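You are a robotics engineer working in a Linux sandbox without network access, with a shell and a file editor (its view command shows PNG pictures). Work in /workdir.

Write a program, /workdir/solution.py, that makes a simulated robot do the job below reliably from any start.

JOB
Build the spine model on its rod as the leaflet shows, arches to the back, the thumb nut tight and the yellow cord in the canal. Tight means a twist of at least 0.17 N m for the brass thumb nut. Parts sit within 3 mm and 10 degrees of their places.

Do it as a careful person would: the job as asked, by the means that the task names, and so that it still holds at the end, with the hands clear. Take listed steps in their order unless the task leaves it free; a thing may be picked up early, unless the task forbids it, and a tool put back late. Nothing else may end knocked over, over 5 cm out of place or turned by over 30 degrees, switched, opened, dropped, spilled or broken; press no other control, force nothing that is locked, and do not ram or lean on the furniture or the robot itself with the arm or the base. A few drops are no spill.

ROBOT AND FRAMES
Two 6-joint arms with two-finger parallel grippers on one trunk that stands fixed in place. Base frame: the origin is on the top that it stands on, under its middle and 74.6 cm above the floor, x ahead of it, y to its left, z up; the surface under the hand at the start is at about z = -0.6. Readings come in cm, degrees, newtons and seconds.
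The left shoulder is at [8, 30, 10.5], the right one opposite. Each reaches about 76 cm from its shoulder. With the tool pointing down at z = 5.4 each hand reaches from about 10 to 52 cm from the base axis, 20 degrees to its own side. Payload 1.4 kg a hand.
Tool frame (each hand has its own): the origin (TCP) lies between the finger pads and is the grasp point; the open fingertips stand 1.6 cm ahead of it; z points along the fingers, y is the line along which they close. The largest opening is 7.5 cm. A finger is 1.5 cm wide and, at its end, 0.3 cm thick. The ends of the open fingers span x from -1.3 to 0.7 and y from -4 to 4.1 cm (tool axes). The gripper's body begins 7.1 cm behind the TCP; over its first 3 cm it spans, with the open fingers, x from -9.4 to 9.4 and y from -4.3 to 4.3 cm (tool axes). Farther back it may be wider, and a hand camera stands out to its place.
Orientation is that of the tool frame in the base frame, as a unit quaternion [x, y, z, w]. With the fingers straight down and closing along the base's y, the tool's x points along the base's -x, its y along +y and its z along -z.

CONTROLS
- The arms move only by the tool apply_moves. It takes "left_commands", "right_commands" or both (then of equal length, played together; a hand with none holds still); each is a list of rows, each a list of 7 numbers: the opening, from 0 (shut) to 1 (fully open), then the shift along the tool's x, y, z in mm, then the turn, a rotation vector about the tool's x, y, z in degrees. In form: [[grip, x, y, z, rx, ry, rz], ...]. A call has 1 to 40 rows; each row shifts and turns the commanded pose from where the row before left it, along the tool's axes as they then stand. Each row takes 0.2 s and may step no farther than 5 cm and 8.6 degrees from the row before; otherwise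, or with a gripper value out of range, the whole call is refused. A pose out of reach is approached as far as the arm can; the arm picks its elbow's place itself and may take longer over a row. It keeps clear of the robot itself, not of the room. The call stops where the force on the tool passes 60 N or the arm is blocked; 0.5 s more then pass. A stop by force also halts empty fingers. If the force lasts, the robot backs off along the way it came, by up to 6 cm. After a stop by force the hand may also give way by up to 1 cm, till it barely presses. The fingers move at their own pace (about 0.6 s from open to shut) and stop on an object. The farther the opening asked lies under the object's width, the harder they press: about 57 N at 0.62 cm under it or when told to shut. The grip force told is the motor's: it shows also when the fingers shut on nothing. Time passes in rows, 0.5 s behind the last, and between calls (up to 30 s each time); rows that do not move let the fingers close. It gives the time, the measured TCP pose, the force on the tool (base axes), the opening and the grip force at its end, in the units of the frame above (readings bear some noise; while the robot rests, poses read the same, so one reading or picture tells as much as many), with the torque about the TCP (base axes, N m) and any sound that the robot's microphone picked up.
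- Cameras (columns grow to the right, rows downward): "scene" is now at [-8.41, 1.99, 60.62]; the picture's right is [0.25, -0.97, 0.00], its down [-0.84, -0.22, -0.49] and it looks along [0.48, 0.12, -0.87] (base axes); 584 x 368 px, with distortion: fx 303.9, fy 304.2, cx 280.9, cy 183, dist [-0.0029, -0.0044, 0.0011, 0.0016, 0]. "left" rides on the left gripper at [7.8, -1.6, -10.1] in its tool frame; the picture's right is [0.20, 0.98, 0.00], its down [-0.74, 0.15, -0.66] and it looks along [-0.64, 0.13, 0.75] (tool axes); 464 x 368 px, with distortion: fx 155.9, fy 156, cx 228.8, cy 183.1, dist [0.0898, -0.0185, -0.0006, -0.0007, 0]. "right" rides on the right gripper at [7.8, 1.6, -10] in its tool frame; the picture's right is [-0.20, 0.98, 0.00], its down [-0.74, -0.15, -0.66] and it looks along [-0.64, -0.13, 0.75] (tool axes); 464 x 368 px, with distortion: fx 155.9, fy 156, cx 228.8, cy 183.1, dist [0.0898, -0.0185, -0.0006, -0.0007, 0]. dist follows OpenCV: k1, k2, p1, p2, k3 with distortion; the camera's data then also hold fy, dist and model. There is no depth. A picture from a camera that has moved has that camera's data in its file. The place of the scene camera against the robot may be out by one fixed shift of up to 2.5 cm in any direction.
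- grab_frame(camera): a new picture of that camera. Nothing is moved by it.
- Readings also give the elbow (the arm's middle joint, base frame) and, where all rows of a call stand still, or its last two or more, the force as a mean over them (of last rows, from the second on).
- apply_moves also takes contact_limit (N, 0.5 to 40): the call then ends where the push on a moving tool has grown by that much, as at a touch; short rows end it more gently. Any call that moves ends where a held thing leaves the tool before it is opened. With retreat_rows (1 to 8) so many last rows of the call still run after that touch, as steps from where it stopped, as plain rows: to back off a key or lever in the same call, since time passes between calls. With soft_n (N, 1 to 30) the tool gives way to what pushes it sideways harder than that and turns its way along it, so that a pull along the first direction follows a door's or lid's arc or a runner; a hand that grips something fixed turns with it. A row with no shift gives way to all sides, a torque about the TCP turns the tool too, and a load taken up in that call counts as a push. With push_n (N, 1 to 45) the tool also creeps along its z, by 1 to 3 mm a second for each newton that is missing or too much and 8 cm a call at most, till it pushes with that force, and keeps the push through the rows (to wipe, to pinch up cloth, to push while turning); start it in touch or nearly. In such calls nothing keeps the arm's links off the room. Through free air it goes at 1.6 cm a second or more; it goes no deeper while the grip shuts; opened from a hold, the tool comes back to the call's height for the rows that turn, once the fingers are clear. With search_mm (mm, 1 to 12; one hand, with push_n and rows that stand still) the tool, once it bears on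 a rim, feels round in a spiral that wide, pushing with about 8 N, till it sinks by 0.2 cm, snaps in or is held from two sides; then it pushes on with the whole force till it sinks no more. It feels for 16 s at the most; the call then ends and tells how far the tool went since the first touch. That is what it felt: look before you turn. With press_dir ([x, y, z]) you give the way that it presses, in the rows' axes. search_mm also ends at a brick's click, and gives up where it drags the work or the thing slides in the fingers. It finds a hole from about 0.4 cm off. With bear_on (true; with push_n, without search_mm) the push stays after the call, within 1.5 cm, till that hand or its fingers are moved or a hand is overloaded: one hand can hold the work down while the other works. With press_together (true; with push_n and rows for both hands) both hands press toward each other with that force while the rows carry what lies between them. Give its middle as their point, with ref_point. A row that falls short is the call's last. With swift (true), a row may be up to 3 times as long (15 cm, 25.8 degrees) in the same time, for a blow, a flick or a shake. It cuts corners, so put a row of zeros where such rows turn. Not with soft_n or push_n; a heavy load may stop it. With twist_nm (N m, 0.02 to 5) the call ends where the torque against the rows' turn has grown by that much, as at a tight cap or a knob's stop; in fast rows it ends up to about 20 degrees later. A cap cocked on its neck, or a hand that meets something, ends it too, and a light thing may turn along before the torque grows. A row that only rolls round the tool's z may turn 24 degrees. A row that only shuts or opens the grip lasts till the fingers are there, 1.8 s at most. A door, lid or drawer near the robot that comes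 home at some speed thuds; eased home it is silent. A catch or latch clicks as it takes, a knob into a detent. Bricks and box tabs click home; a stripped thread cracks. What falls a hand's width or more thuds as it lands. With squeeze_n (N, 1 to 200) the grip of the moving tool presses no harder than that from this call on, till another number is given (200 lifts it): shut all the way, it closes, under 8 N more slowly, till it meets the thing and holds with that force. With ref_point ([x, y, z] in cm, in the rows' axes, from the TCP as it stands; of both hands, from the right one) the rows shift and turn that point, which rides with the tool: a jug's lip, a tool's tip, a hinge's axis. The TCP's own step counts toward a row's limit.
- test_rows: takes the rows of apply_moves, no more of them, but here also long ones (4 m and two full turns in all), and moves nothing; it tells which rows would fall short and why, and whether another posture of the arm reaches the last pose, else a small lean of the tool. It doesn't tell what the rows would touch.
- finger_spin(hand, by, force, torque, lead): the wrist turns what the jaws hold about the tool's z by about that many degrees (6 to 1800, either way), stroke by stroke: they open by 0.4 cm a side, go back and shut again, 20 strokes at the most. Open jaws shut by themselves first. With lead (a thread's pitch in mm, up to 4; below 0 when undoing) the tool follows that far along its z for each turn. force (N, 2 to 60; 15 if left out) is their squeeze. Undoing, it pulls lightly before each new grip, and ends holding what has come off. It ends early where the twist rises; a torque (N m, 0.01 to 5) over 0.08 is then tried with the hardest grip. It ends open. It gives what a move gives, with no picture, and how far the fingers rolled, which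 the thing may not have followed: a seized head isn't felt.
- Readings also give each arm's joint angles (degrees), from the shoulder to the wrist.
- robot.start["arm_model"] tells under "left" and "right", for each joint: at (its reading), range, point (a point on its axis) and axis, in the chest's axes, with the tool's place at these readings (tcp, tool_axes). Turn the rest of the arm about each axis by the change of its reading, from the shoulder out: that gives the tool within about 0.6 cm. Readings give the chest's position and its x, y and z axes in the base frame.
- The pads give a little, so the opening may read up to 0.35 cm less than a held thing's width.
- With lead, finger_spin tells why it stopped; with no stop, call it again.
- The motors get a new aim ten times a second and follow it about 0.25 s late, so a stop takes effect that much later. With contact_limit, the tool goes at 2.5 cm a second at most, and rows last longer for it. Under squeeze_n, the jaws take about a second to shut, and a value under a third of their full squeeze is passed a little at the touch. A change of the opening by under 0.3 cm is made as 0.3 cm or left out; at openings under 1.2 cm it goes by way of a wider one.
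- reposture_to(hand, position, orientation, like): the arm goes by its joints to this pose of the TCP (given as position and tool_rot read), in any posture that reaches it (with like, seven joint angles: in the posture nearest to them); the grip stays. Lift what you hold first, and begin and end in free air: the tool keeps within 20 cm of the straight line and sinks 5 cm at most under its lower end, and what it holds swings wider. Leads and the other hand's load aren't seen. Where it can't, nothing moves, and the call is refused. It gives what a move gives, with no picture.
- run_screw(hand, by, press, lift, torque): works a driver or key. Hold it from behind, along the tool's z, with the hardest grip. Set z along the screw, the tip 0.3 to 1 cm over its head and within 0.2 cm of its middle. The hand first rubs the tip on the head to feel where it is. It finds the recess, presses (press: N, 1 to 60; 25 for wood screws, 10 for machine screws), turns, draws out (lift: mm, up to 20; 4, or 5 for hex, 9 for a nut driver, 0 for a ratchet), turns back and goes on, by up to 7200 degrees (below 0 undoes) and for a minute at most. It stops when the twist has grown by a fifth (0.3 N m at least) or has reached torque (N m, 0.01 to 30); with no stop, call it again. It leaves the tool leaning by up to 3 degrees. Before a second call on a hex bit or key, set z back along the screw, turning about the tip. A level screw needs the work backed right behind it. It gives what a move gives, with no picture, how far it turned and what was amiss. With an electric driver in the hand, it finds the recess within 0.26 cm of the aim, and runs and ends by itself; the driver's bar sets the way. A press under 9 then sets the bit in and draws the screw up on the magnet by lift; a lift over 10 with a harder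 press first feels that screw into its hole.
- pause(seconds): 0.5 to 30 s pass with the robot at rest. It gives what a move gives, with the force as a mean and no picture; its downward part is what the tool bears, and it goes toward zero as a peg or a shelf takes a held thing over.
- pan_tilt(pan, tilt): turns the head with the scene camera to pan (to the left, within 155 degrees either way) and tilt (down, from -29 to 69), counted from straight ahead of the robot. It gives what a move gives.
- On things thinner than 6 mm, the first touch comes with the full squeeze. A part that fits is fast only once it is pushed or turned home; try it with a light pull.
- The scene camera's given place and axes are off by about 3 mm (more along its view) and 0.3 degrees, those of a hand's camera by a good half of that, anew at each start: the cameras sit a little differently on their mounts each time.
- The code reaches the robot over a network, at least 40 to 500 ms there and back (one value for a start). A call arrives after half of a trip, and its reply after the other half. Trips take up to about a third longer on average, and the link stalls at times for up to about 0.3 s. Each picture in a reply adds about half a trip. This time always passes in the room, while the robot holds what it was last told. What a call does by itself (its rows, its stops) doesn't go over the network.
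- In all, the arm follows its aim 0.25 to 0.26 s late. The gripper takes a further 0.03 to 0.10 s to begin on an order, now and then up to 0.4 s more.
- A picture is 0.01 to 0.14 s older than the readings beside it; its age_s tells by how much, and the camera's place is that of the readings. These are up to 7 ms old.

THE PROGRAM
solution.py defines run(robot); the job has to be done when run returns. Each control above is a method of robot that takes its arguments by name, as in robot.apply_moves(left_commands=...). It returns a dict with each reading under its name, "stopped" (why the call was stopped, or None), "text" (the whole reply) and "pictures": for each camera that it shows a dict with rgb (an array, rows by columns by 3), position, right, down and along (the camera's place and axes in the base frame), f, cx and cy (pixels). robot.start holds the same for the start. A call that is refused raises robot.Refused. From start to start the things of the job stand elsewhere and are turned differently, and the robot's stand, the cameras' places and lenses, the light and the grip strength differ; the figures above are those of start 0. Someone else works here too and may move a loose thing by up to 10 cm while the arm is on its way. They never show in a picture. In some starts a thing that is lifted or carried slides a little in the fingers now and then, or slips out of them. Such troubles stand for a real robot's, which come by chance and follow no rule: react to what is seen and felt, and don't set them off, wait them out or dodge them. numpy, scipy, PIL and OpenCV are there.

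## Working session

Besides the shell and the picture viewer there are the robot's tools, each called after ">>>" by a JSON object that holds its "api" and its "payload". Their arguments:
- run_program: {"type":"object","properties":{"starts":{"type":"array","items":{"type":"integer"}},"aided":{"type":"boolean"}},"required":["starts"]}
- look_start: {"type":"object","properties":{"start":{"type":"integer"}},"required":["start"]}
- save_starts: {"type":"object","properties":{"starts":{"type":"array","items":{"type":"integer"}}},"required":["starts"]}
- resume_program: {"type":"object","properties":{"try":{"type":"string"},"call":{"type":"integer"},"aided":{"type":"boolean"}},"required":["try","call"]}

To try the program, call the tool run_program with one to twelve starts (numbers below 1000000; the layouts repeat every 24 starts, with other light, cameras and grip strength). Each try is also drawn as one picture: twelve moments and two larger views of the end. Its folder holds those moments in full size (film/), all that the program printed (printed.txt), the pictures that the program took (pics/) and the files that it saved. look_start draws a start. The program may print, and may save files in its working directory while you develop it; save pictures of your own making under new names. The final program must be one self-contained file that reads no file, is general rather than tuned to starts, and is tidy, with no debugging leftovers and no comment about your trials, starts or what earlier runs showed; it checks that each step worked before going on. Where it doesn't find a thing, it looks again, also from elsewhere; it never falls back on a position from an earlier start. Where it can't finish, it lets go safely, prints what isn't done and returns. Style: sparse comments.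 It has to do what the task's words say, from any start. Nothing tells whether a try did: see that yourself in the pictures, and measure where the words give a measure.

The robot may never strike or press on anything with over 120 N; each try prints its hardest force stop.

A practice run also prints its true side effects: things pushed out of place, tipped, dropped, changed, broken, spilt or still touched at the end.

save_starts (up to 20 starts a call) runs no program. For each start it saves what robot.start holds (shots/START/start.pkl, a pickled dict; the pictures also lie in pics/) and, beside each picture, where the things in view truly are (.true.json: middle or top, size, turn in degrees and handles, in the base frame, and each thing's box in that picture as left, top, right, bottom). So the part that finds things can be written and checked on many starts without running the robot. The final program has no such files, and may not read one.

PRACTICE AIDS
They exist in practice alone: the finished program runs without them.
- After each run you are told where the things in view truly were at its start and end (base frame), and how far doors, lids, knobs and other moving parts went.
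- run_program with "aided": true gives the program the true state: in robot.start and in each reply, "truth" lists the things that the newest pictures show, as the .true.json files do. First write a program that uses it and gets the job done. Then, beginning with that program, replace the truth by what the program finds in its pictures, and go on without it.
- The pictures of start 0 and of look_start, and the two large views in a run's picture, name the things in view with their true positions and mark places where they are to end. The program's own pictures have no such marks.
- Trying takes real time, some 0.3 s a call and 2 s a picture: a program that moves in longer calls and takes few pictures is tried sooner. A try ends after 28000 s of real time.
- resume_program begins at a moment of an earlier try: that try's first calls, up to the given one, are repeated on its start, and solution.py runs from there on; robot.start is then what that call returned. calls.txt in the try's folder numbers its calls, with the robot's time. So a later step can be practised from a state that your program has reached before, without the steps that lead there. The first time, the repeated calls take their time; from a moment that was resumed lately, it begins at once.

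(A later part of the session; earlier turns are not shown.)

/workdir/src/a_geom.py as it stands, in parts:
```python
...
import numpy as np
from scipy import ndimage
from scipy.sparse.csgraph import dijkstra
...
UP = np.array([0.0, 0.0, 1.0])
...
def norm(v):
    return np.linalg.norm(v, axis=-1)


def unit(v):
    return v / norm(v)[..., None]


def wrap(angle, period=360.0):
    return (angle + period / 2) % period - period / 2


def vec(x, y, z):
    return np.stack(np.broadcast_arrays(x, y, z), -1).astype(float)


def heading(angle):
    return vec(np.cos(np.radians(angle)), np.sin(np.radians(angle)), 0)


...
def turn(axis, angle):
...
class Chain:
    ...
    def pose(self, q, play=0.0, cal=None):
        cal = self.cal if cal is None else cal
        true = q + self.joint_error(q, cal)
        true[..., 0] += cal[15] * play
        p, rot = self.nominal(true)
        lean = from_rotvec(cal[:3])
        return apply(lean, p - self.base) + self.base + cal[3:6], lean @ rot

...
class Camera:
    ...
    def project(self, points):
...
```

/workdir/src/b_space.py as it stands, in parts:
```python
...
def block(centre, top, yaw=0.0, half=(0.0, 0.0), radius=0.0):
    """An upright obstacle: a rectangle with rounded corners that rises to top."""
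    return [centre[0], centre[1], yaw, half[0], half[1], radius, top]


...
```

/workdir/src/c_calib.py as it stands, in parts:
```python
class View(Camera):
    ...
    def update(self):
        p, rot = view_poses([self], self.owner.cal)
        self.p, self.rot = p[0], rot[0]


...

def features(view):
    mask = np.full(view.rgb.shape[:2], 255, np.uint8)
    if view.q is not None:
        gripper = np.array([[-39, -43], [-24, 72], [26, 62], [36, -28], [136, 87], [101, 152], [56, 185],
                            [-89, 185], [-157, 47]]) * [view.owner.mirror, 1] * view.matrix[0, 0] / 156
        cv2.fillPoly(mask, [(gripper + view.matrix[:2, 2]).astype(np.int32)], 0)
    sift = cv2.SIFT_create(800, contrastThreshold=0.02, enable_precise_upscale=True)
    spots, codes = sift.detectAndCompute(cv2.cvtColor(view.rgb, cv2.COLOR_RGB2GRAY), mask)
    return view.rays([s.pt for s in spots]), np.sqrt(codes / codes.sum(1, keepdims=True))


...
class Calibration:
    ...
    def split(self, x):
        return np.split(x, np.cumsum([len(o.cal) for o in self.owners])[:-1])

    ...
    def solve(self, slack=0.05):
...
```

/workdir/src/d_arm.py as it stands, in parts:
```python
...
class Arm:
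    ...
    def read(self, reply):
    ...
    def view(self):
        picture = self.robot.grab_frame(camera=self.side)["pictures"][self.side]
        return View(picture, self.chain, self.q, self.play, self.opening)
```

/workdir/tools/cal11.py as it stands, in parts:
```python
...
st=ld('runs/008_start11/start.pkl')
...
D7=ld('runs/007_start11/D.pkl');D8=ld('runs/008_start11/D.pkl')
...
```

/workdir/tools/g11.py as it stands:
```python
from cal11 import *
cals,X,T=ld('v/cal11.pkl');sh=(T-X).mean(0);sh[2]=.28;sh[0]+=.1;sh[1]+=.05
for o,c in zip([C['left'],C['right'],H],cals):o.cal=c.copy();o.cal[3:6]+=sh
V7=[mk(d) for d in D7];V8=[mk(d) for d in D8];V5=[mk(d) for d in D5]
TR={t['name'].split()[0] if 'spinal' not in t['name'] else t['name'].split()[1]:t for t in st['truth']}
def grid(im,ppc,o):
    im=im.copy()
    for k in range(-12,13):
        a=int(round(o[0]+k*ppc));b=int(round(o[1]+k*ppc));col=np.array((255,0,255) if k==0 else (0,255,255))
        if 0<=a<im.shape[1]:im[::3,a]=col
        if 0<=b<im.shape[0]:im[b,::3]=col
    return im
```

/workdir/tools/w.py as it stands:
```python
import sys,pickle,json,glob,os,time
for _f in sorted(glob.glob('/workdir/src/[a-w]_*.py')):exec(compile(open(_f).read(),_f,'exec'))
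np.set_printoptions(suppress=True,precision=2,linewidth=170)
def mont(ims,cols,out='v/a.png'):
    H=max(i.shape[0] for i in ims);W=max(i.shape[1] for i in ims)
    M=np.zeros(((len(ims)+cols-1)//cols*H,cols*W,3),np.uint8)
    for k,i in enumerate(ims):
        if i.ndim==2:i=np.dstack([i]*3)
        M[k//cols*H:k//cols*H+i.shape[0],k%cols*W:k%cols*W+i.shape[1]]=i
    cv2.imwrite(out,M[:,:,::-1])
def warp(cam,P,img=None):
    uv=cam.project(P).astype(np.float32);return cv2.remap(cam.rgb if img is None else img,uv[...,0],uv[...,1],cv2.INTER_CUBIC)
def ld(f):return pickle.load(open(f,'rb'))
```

View /workdir/v/a.png

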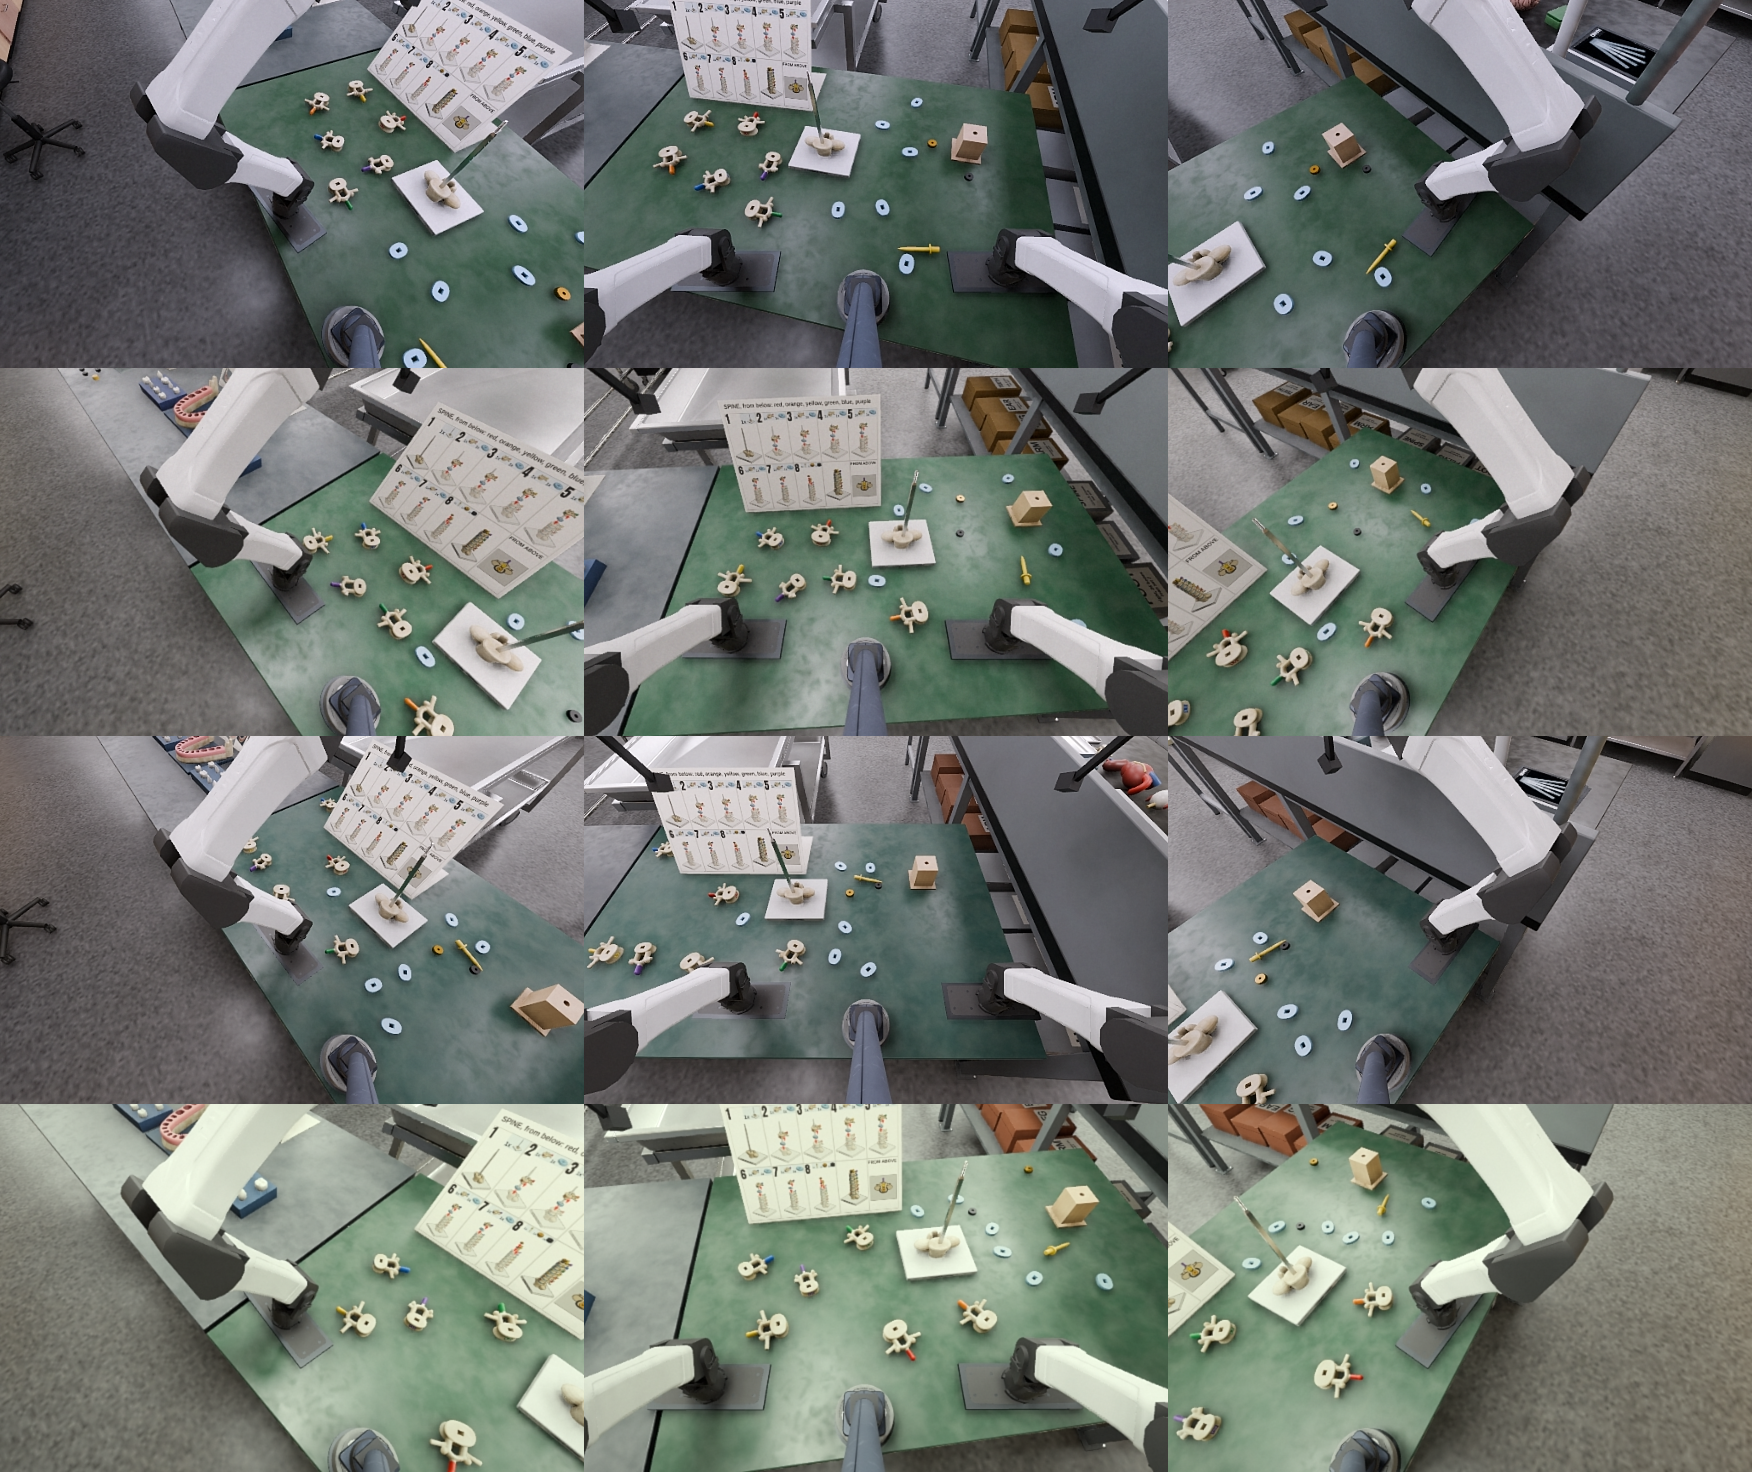

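```bash
cd /workdir
cat > src/e_shapes.py <<'E'


TABLE, TOP, SIDE, HOLE, EXTRA, TIP = range(6)
BONE = np.array([205, 192, 168])
TIPS = {"red": (185, 50, 35), "orange": (195, 115, 30), "yellow": (195, 165, 40),
        "green": (40, 130, 70), "blue": (40, 100, 185), "purple": (125, 75, 165)}
# width, depth and height of the body, and the span of the side processes
VERTEBRAE = {"red": (5.0, 3.6, 2.6, 8.6), "orange": (4.85, 3.5, 2.58, 8.8), "yellow": (4.7, 3.35, 2.5, 9.3),
             "green": (4.5, 3.2, 2.45, 8.4), "blue": (4.3, 3.1, 2.4, 7.6), "purple": (4.1, 2.95, 2.25, 5.6)}
CANAL = 2.7
PLATE_TOP, SACRUM_TOP, BAR_TOP, ROD_TOP = 1.6, 5.6, 24.35, 27.3
CORD_SLOPE = 9.0


def oval(depth, width, z, power=2.0, x=0.0):
    ray = heading(np.arange(0, 360, 9.0))
    return ray / (abs(ray) ** power).sum(1, keepdims=True) ** (1 / power) * [depth / 2, width / 2, 0] + [x, 0, z]


def prism(depth, width, low, high, power=2.0, x=0.0, paints=(SIDE, TOP)):
    top = oval(depth, width, high, power, x)
    return [(np.vstack([top, oval(depth, width, low, power, x)]), paints[0]), (top, paints[1])]


def blob(radius, *centres):
    ball = unit(np.array([v for v in itertools.product((-1.0, 0, 1), repeat=3) if any(v)]))
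    return np.vstack([radius * ball + centre for centre in centres])


class Shape:
    """A thing as convex solids in painting order; x points to its back, the origin lies under its hole."""

    def __init__(self, solids, colours, blocks, width=0.0, height=0.0, period=360):
        self.solids, self.blocks = solids, np.array(blocks, float)
        self.colours = np.array([(0, 0, 0), *colours], float)
        self.width, self.height, self.period = width, height, period
        self.points = np.vstack([points for points, _ in solids])
        self.radius = norm(self.points[:, :2]).max()


def vertebra(width, depth, height, span, tip):
    z = height / 2
    half = [(blob(0.45, (1.2, 1.25, z), (1.2, 1.25, z + 0.6), (3.2, 1.2, z - 0.3), (3.2, 1.2, z + 0.5)), EXTRA),
            (blob(0.38, (3.3, 1.1, z - 0.5), (3.3, 1.1, z + 0.4), (3.95, 0, z - 0.5), (3.95, 0, z + 0.4)), EXTRA),
            (blob(0.5, (3.7, 1.95, z + 0.3)), EXTRA),
            (blob(0.4, (2.5, 1.5, z + 0.2), (2.95, span / 2 - 0.35, z + 0.2)), EXTRA)]
    side, top = prism(depth, width, 0, height, 2.4)
    solids = [side, (blob(0.42, (4.7, 0, z - 0.5), (4.7, 0, z + 0.2), (6.8, 0, z - 0.5), (6.8, 0, z)), TIP), *half,
              *[(points * [1, -1, 1], paint) for points, paint in half], top, (oval(0.72, 1.02, height, 20), HOLE)]
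    blocks = [block((0, 0), height, half=(0.2, (width - depth) / 2 + 0.2), radius=depth / 2 - 0.2),
              block((3.2, 0), z + 0.9, half=(0.4, 1.7), radius=0.7),
              block((2.85, 0), z + 0.6, half=(0, span / 2 - 0.5), radius=0.5),
              block((5.6, 0), z + 0.6, half=(1.2, 0), radius=0.45)]
    return Shape(solids, [BONE, BONE * 0.6, BONE * 0.25, BONE * 0.85, tip], blocks, width, height)


def ring(depth, width, height, hole, colours):
    flat = depth < width
    solids = prism(depth, width, 0, height, 2.4 if flat else 2) + [(oval(*hole, height, 20 if flat else 2), HOLE)]
    blocks = [block((0, 0), height, half=(0, (width - depth) / 2), radius=depth / 2)]
    return Shape(solids, colours, blocks, width, height, 180 if flat else 0)


def cord():
    """It lies on its flange and its tip; x points to the tip and the origin lies under the flange."""
    def piece(*rings):
        points = np.vstack([oval(size, size, along) for along, size in rings])
        return points @ turn(1, 90 + CORD_SLOPE).T + 1.2 * UP, TOP

    solids = [piece((0, 1.05), (5.5, 0.9), (7.0, 0.25)), piece((-0.15, 2.4), (0.15, 2.4)), piece((-2.15, 1.3), (0, 1.3))]
    blocks = [block((3.4, 0), 1.5, half=(3.2, 0), radius=0.5), block((0, 0), 2.4, half=(0, 0.9), radius=0.3),
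              block((-0.8, 0), 2.2, half=(0.7, 0), radius=0.7)]
    return Shape(solids, [(205, 175, 75)], blocks, 1.3, 1.2)


def stand():
    wings = [(blob(1.7, (0.6, y * 2.2, 3.6), (0.8, y * 4.0, 3.7)), EXTRA) for y in (-1, 1)]
    solids = (prism(15, 17, 0, PLATE_TOP, 60, 1.25) + wings + [(blob(1.6, (3.0, 0, 3.6)), EXTRA)]
              + [(np.vstack([oval(3.1, 3.8, PLATE_TOP), oval(3.8, 5.2, SACRUM_TOP, 2.4)]), HOLE),
                 (oval(3.8, 5.2, SACRUM_TOP, 2.4), TIP)])
    blocks = [block((1.25, 0), PLATE_TOP, half=(7.5, 8.5)), block((1.5, 0), SACRUM_TOP, half=(1.5, 3.6), radius=2.1),
              block((0, 0), ROD_TOP, radius=0.5)]
    return Shape(solids, [(215, 215, 215), (120, 120, 120), BONE * 0.7, BONE * 0.85, BONE], blocks, 17, PLATE_TOP)


def holder():
    solids = prism(8, 8, 0, 0.5, 60) + prism(6, 6, 0.5, 7.8, 60) + [(oval(1.3, 1.3, 7.8), HOLE)]
    return Shape(solids, [(205, 175, 140), (130, 100, 60), (50, 35, 20)], [block((0, 0), 7.8, half=(4, 4))], 8, 4, 90)


def leaflet():
    board = np.array([(x, y, z) for x, z in ((-9.7, 0), (5.5, 26.5)) for y in (-21, 21)])
    steps = [block((1.25 * k, 0), 4.42 * (k + 1), half=(9.7 - 1.25 * k, 21)) for k in range(6)]
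    return Shape([(board, TOP)], [(190, 188, 182)], steps, 42, 0)


SHAPES = {name: vertebra(*size, TIPS[name]) for name, size in VERTEBRAE.items()}
SHAPES.update(
    vertebra=vertebra(4.55, 3.3, 2.45, 8.0, (130, 110, 85)), cord=cord(), stand=stand(), holder=holder(),
    disc=ring(3.1, 4.35, 0.8, (0.75, 1.12), [(170, 195, 220), (85, 110, 135), (40, 55, 65)]),
    collar=ring(2.2, 2.2, 0.9, (0.65, 0.65), [(65, 65, 65), (15, 15, 15), (5, 5, 5)]),
    nut=ring(2.4, 2.4, 1.4, (0.6, 0.6), [(185, 140, 50), (75, 60, 15), (30, 20, 5)]), leaflet=leaflet())


class Thing:
    """A shape at a place on the table, with how well it matched the picture."""

    def __init__(self, kind, p, yaw=0.0, score=0.0, colours=None):
        self.kind, self.p, self.yaw, self.score, self.colours = kind, np.array(p, float), yaw, score, colours

    @property
    def shape(self):
        return SHAPES[self.kind]

    def blocks(self):
        blocks = self.shape.blocks.copy()
        blocks[:, :2] = blocks[:, :2] @ turn(2, self.yaw)[:2, :2].T + self.p[:2]
        return list(blocks + [0, 0, self.yaw, 0, 0, 0, self.p[2]])
E
cat > src/f_vision.py <<'E'


# brightness, red against green, yellow against blue
OPPONENT = np.array([[0.33, 0.34, 0.33], [1.0, -1.0, 0.0], [0.35, 0.35, -0.7]], np.float32).T


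def fill(image, corners, value):
    hull = cv2.convexHull(np.rint(np.clip(corners, -3000, 3000) * 16).astype(np.int32))
    cv2.fillConvexPoly(image, hull, value, shift=4)


def open_pixels(view, blocks=(), balls=()):
    """Where the picture is hidden neither by the gripper nor by the given blocks and balls."""
    mask = np.ones(view.rgb.shape[:2], np.uint8)
    solids = [blob(ball[3], ball[:3]) for ball in balls]
    for x, y, yaw, a, b, radius, top in blocks:
        rim = oval(2 * radius + 0.4, 2 * radius + 0.4, 0) + np.sign(oval(1, 1, 0)) * [a, b, 0]
        rim = rim @ turn(2, yaw).T + [x, y, 0]
        solids.append(np.vstack([rim + z * UP for z in np.linspace(0, top, 6)]))
    for points in solids:
        ahead = unit(points - view.p) @ view.rot[:, 2] > 0.3
        if ahead.sum() > 2:
            fill(mask, view.project(points[ahead]), 0)
    return mask & gripper_free(view)


def overhead(view, mask, centre, half, cell):
    """The picture redrawn on the level plane through centre, with where it is valid."""
    steps = np.arange(-half, half + 1) * cell
    points = centre + vec(steps, steps[:, None], 0)
    pixels = view.project(points).astype(np.float32)
    blur = max(0.4 * cell * view.matrix[0, 0] / norm(centre - view.p), 0.3)
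    image = cv2.remap(cv2.GaussianBlur(view.rgb, (0, 0), blur), pixels, None, cv2.INTER_LINEAR)
    valid = cv2.remap(mask, pixels, None, cv2.INTER_NEAREST) * ((points - view.p) @ view.rot[:, 2] > 1)
    return image.astype(np.float32), valid.astype(np.float32), points


def paint(shape, yaw, eye, half, cell, pixel):
    """How much of each cell of the plane of its top each paint of the shape covers, seen from eye."""
    size, count = 2 * half + 1, len(shape.colours)
    labels = np.zeros((3 * size, 3 * size), np.uint8)
    for points, label in shape.solids:
        rays = points @ turn(2, yaw).T - eye
        flat = eye[:2] + rays[:, :2] * (shape.height - eye[2]) / np.minimum(rays[:, 2:], -1)
        fill(labels, 3 * (flat / cell + half) + 1, label)
    cover = np.array([cv2.resize((labels == k).astype(np.float32), (size, size), interpolation=cv2.INTER_AREA)
                      for k in range(count)])
    near = cv2.distanceTransform((cover[TABLE] > 0.5).astype(np.uint8), cv2.DIST_L2, 3)
    cover = ndimage.gaussian_filter(cover, (0, *[max(0.7 * pixel / cell, 0.4)] * 2))
    return cover * (near <= rim_width(shape, cell) / cell)


def rim_width(shape, cell):
    return max(0.5 + 0.06 * shape.width, 3 * cell)


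def summit(values):
    """Where a parabola through three values peaks, counted from the middle one."""
    if len(values) < 3:
        return 0.0
    return (values[2] - values[0]) / max(4 * values[1] - 2 * values[0] - 2 * values[2], 1e-9)


def match(view, mask, guess, radius, yaws, cell):
    """The best fit of a thing within radius of the guess, by correlation with its painted likeness."""
    shape, eye = guess.shape, view.p - guess.p
    pixel = norm(eye) / view.matrix[0, 0]
    rise = shape.points[:, 2] - shape.height
    spread = norm(shape.points[:, :2]) * (eye[2] - shape.height) + abs(rise) * norm(eye[:2])
    half = int((min((spread / np.maximum(eye[2] - shape.points[:, 2], 1)).max(), 4 * shape.radius)
                + rim_width(shape, cell)) / cell) + 1
    reach = int(radius / cell) + 1
    image, valid, _ = overhead(view, mask, guess.p + shape.height * UP, half + reach, cell)
    if valid.sum() < 20:
        return Thing(guess.kind, guess.p, guess.yaw)
    colours = guess.colours
    if colours is None:
        colours = shape.colours.copy()
        colours[TABLE] = np.percentile(image[valid > 0], 35, axis=0) if shape.width < 8 else (65, 100, 80)
    covers = np.array([paint(shape, yaw, eye, half, cell, pixel) for yaw in yaws])
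    support = covers.sum(1, keepdims=True)
    model = np.einsum("nkyx,kc->ncyx", covers, ((colours - colours[TABLE]) @ OPPONENT).astype(np.float32))
    seen = np.moveaxis((image - colours[TABLE]) @ OPPONENT, -1, 0)[None].astype(np.float32) * valid
    size = [fft.next_fast_len(len(valid), True)] * 2
    seen, seen2, there, model, model2, inside = (fft.rfft2(a, size) for a in (
        seen, (seen ** 2).sum(1, keepdims=True), valid[None, None], model, (model ** 2).sum(1, keepdims=True), support))

    def total(product):
        return fft.irfft2(product, size)[..., :2 * reach + 1, :2 * reach + 1]

    count = np.maximum(total(there * inside.conj())[:, 0], 1)
    seen_sum, model_sum = total(seen * inside.conj()), total(there * model.conj())
    shared = total((seen * model.conj()).sum(1)) - (seen_sum * model_sum).sum(1) / count
    seen_power = total(seen2 * inside.conj())[:, 0] - (seen_sum ** 2).sum(1) / count + 40 * count
    model_power = total(there * model2.conj())[:, 0] - (model_sum ** 2).sum(1) / count + 20 * count
    shown = count / support.sum((2, 3))[..., None]
    score = shared / np.sqrt(abs(seen_power * model_power)) * np.clip(shown * 2.5 - 0.25, 0, shown ** 0.25)
    k, row, col = np.unravel_index(score.argmax(), score.shape)
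    shift = vec(col + summit(score[k, row, col - 1:col + 2]) - reach, row + summit(score[k, row - 1:row + 2, col]) - reach, 0)
    yaw = np.interp(k + summit(score[k - 1:k + 2].max((1, 2), initial=-1)), range(len(yaws)), yaws)
    window = np.s_[row:row + 2 * half + 1, col:col + 2 * half + 1]
    cover = (covers[k] * valid[window]).reshape(len(colours), -1)
    colours = np.linalg.solve(cover @ cover.T + 0.1 * np.eye(len(colours)),
                              cover @ image[window].reshape(-1, 3) + 0.1 * colours)
    return Thing(guess.kind, guess.p + shift * cell, yaw, score[k, row, col], colours)


def locate(view, mask, guess, radius, swing=180):
    """Find a thing near the guess and up to swing degrees from its yaw, first roughly, then finely."""
    shape = guess.shape
    pixel = norm(view.p - guess.p) / view.matrix[0, 0]
    swing, step = min(swing, shape.period / 2), 15 if guess.kind == "disc" else 8
    rough = max(0.2, shape.radius / 25)
    first = found = match(view, mask, Thing(guess.kind, guess.p), radius,
                          guess.yaw + step * np.arange(-(swing // step), swing // step + 1), rough)
    if first.score > 0.3:
        for cell, step in ((max(rough / 2, 0.7 * pixel), step / 2.5), (max(rough / 3, 0.6 * pixel), step / 4)):
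            found = match(view, mask, found, 1.5 * rough, found.yaw + step * np.arange(-1, 2)[::1 if shape.period else 3], cell)
        found.score = (first.score + found.score) / 2
    return found
E
python3 - <<'E'
s=open('src/c_calib.py').read()
a=s.index('def features(');b=s.index("    sift = cv2")
s=s[:a]+'''def gripper_free(view):
    mask = np.ones(view.rgb.shape[:2], np.uint8)
    if view.q is not None:
        p, rot = view.owner.pose(view.q, view.play)
        finger = np.array([(0.5, 0, 1.7), (-0.4, 0, 1.7), (0.5, 0.4, 1.7), (-1.2, 0, -6.5), (-1.2, 2.6, -5.5),
                           (-8, 0, -6.5), (-8, 2.6, -6.5)]) + [0, view.opening / 2 - 0.15, 0]
        body = np.array(list(itertools.product((-9.4, -0.8), (-6.2, 6.2), (-6.2, -13))))
        for points in (finger, finger * [1, -1, 1], body):
            fill(mask, view.project(p + points @ rot.T), 0)
    return mask


def features(view):
'''+s[b:]
s=s.replace("cv2.COLOR_RGB2GRAY), mask)","cv2.COLOR_RGB2GRAY), gripper_free(view))")
open('src/c_calib.py','w').write(s)
s=open('src/a_geom.py').read()
s=s.replace("from scipy import ndimage","from scipy import fft, ndimage")
open('src/a_geom.py','w').write(s)
E
cat >> tools/w.py <<'E'
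def thing(t):
    n=t['name'];k=next((k for k in ('holder','stand','leaflet','disc','collar','nut','cord',*TIPS) if k in n.split()),None);c=vec(*t['centre'][:2],0);y=t['yaw']+90
    if k is None or k=='stand' and 'spine' not in n:return None
    if k in TIPS:c=c-heading(y)*(t['size'][1]-VERTEBRAE[k][1])/2
    if k=='stand':c=c-heading(y)*1.25
    if k=='cord':c=c-heading(y)*2.4
    return Thing(k,c,y)
def draw(v,things,s=2,col=(255,0,255),im=None):
    im=cv2.resize(v.rgb,None,fx=s,fy=s,interpolation=cv2.INTER_CUBIC) if im is None else im
    for t in things:
        for pts,l in t.shape.solids:
            uv=(v.project(pts@turn(2,t.yaw).T+t.p)+.5)*s-.5;cv2.polylines(im,[cv2.convexHull((uv*16).astype(np.int32))],True,col,1,cv2.LINE_AA,4)
    return im
def crop(v,t,size=300,others=()):
    uv=v.project(t.shape.points@turn(2,t.yaw).T+t.p);c=(uv.min(0)+uv.max(0))/2;s=min(size/(np.ptp(uv,axis=0).max()*1.15+6),8)
    im=cv2.getRectSubPix(draw(v,[t,*others],s),(size,size),tuple(map(float,(c+.5)*s)));cv2.putText(im,'%s %.2f'%(t.kind,t.score),(2,12),0,.45,(255,255,0));return im
E
cat > /tmp/a.py <<'E'
import sys;sys.path.insert(0,'tools')
from g11 import *
ims=[]
for V,D,idx in ((V7,D7,(0,2,3,4,5,8,10,15,21,26)),(V8,D8,(0,1,2,4,5,6,7,9,10,13,24))):
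  for i in idx:
    v=V[i];n=D[i]['name'];t=thing(dict(name='spine stand',centre=[36.3,-8.7],yaw=-88) if n=='stand' else [t for t in st['truth'] if t['name']==n and (n!='spinal disc' or t['centre'][0]==37.2)][0])
    t0=time.time();f=locate(v,open_pixels(v),Thing(t.kind,t.p+[.7,-.5,0],t.yaw+5),2,20);print(t.kind,(f.p-t.p)[:2],round(wrap(f.yaw-t.yaw),1),round(float(f.score),2),round(time.time()-t0,2),f.colours.astype(int).tolist() if i in(0,4,7,10,13) else '');ims.append(crop(v,f,260))
for v in (V8[2],V7[2],V8[30]):ims.append(cv2.resize(np.where(gripper_free(v)[...,None],v.rgb,v.rgb//2+[90,0,0]).astype(np.uint8)[100:,70:390],(260,260)))
mont(ims,6)
E
python3 /tmp/a.py
```

```text
blue [ 0.17 -0.08] -0.4 0.81 0.04 [[68, 77, 72], [198, 193, 180], [239, 217, 184], [54, 48, 34], [174, 166, 148], [45, 85, 137]]
blue [ 0.15 -0.15] 0.5 0.74 0.03 
blue [ 0.22 -0.13] 0.3 0.77 0.03 
blue [ 0.08 -0.25] 0.4 0.81 0.03 [[66, 74, 69], [181, 173, 154], [85, 75, 53], [58, 51, 35], [180, 170, 150], [60, 100, 152]]
red [0.11 0.14] -1.1 0.82 0.03 
red [ 0.13 -0.03] 0.2 0.78 0.03 
green [0.06 0.15] -0.7 0.84 0.03 [[65, 74, 69], [198, 188, 168], [89, 80, 58], [70, 61, 42], [198, 189, 169], [74, 141, 95]]
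yellow [0.27 0.02] -0.5 0.81 0.03 
purple [ 0.5  -0.01] -2.1 0.73 0.03 
orange [-0.24  0.68] 7.5 0.62 0.03 
disc [0.06 0.08] -0.2 0.89 0.01 [[63, 80, 79], [168, 185, 201], [52, 78, 90], [43, 62, 76]]
disc [0.09 0.08] -2.5 0.89 0.01 
disc [-0.07 -0.08] -0.6 0.83 0.01 
collar [ 0.12 -0.02] -0.2 0.81 0.01 [[96, 103, 100], [129, 124, 123], [8, 11, 10], [31, 29, 28]]
nut [-0.04  0.07] -0.2 0.75 0.01 
nut [-0.01  0.09] -0.2 0.72 0.01 
nut [-0.09  0.04] -0.2 0.79 0.0 [[56, 67, 63], [148, 111, 6], [31, 36, 20], [40, 24, 0]]
cord [ 0.11 -0.1 ] -0.1 0.56 0.02 
cord [ 0.15 -0.03] -0.8 0.78 0.02 [[68, 80, 74], [205, 175, 90]]
stand [-0.15 -0.35] 0.7 0.56 0.03 [[90, 99, 95], [183, 180, 179], [63, 68, 63], [148, 134, 110], [206, 197, 187], [212, 200, 179]]
stand [ 0.54 -0.28] -5.2 0.78 0.03 
```

View /workdir/v/a.png

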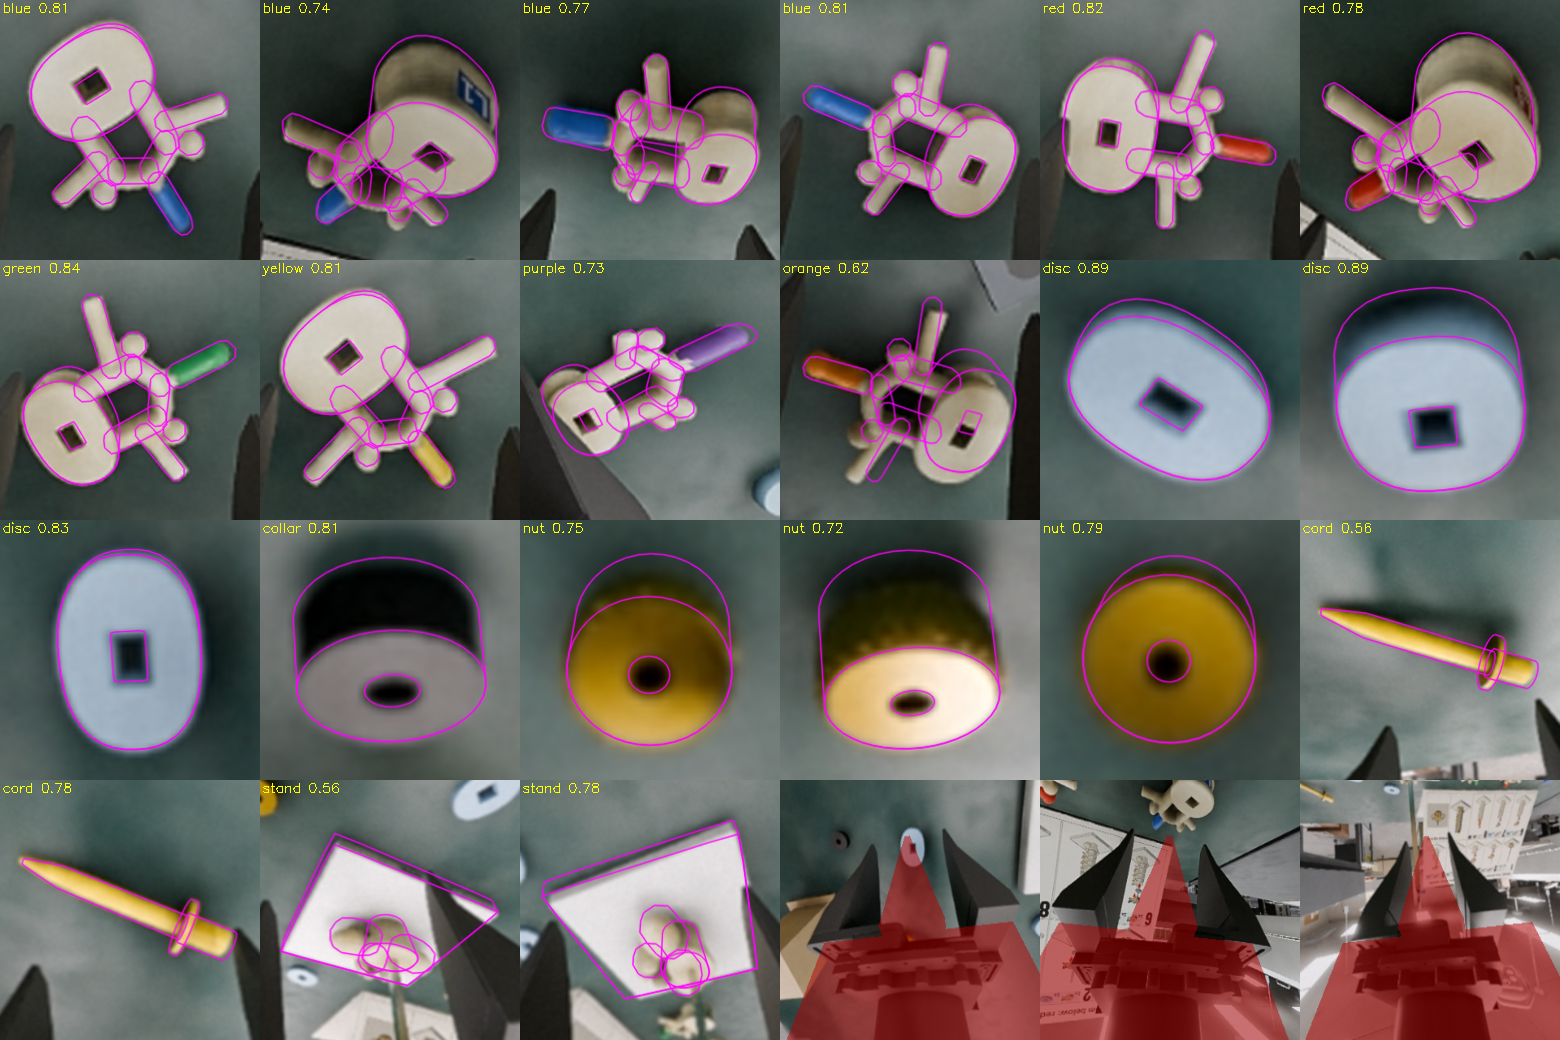

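```bash
cd /workdir && ls && wc -l src/*.py tools/*.py && cat mk.sh
```

```text
e10.py
e11.py
e12.py
e13.py
e6.py
e7.py
e8.py
e9.py
kin.py
mk.sh
old
pics
pr.sh
runs
shots
solution.py
src
start0
tools
v
  185 src/a_geom.py
  116 src/b_space.py
  136 src/c_calib.py
  107 src/d_arm.py
  118 src/e_shapes.py
  120 src/f_vision.py
   74 src/x_exp.py
   43 tools/cal11.py
   33 tools/fitk.py
   12 tools/g11.py
   20 tools/mock0.py
   19 tools/mont.py
   67 tools/sfm.py
    8 tools/shots.py
   19 tools/u.py
   29 tools/w.py
 1106 total
#!/bin/sh
cd /workdir; cat src/[a-d]_*.py src/x_exp.py $1 > solution.py; python3 -c "import ast;ast.parse(open('solution.py').read())"
```

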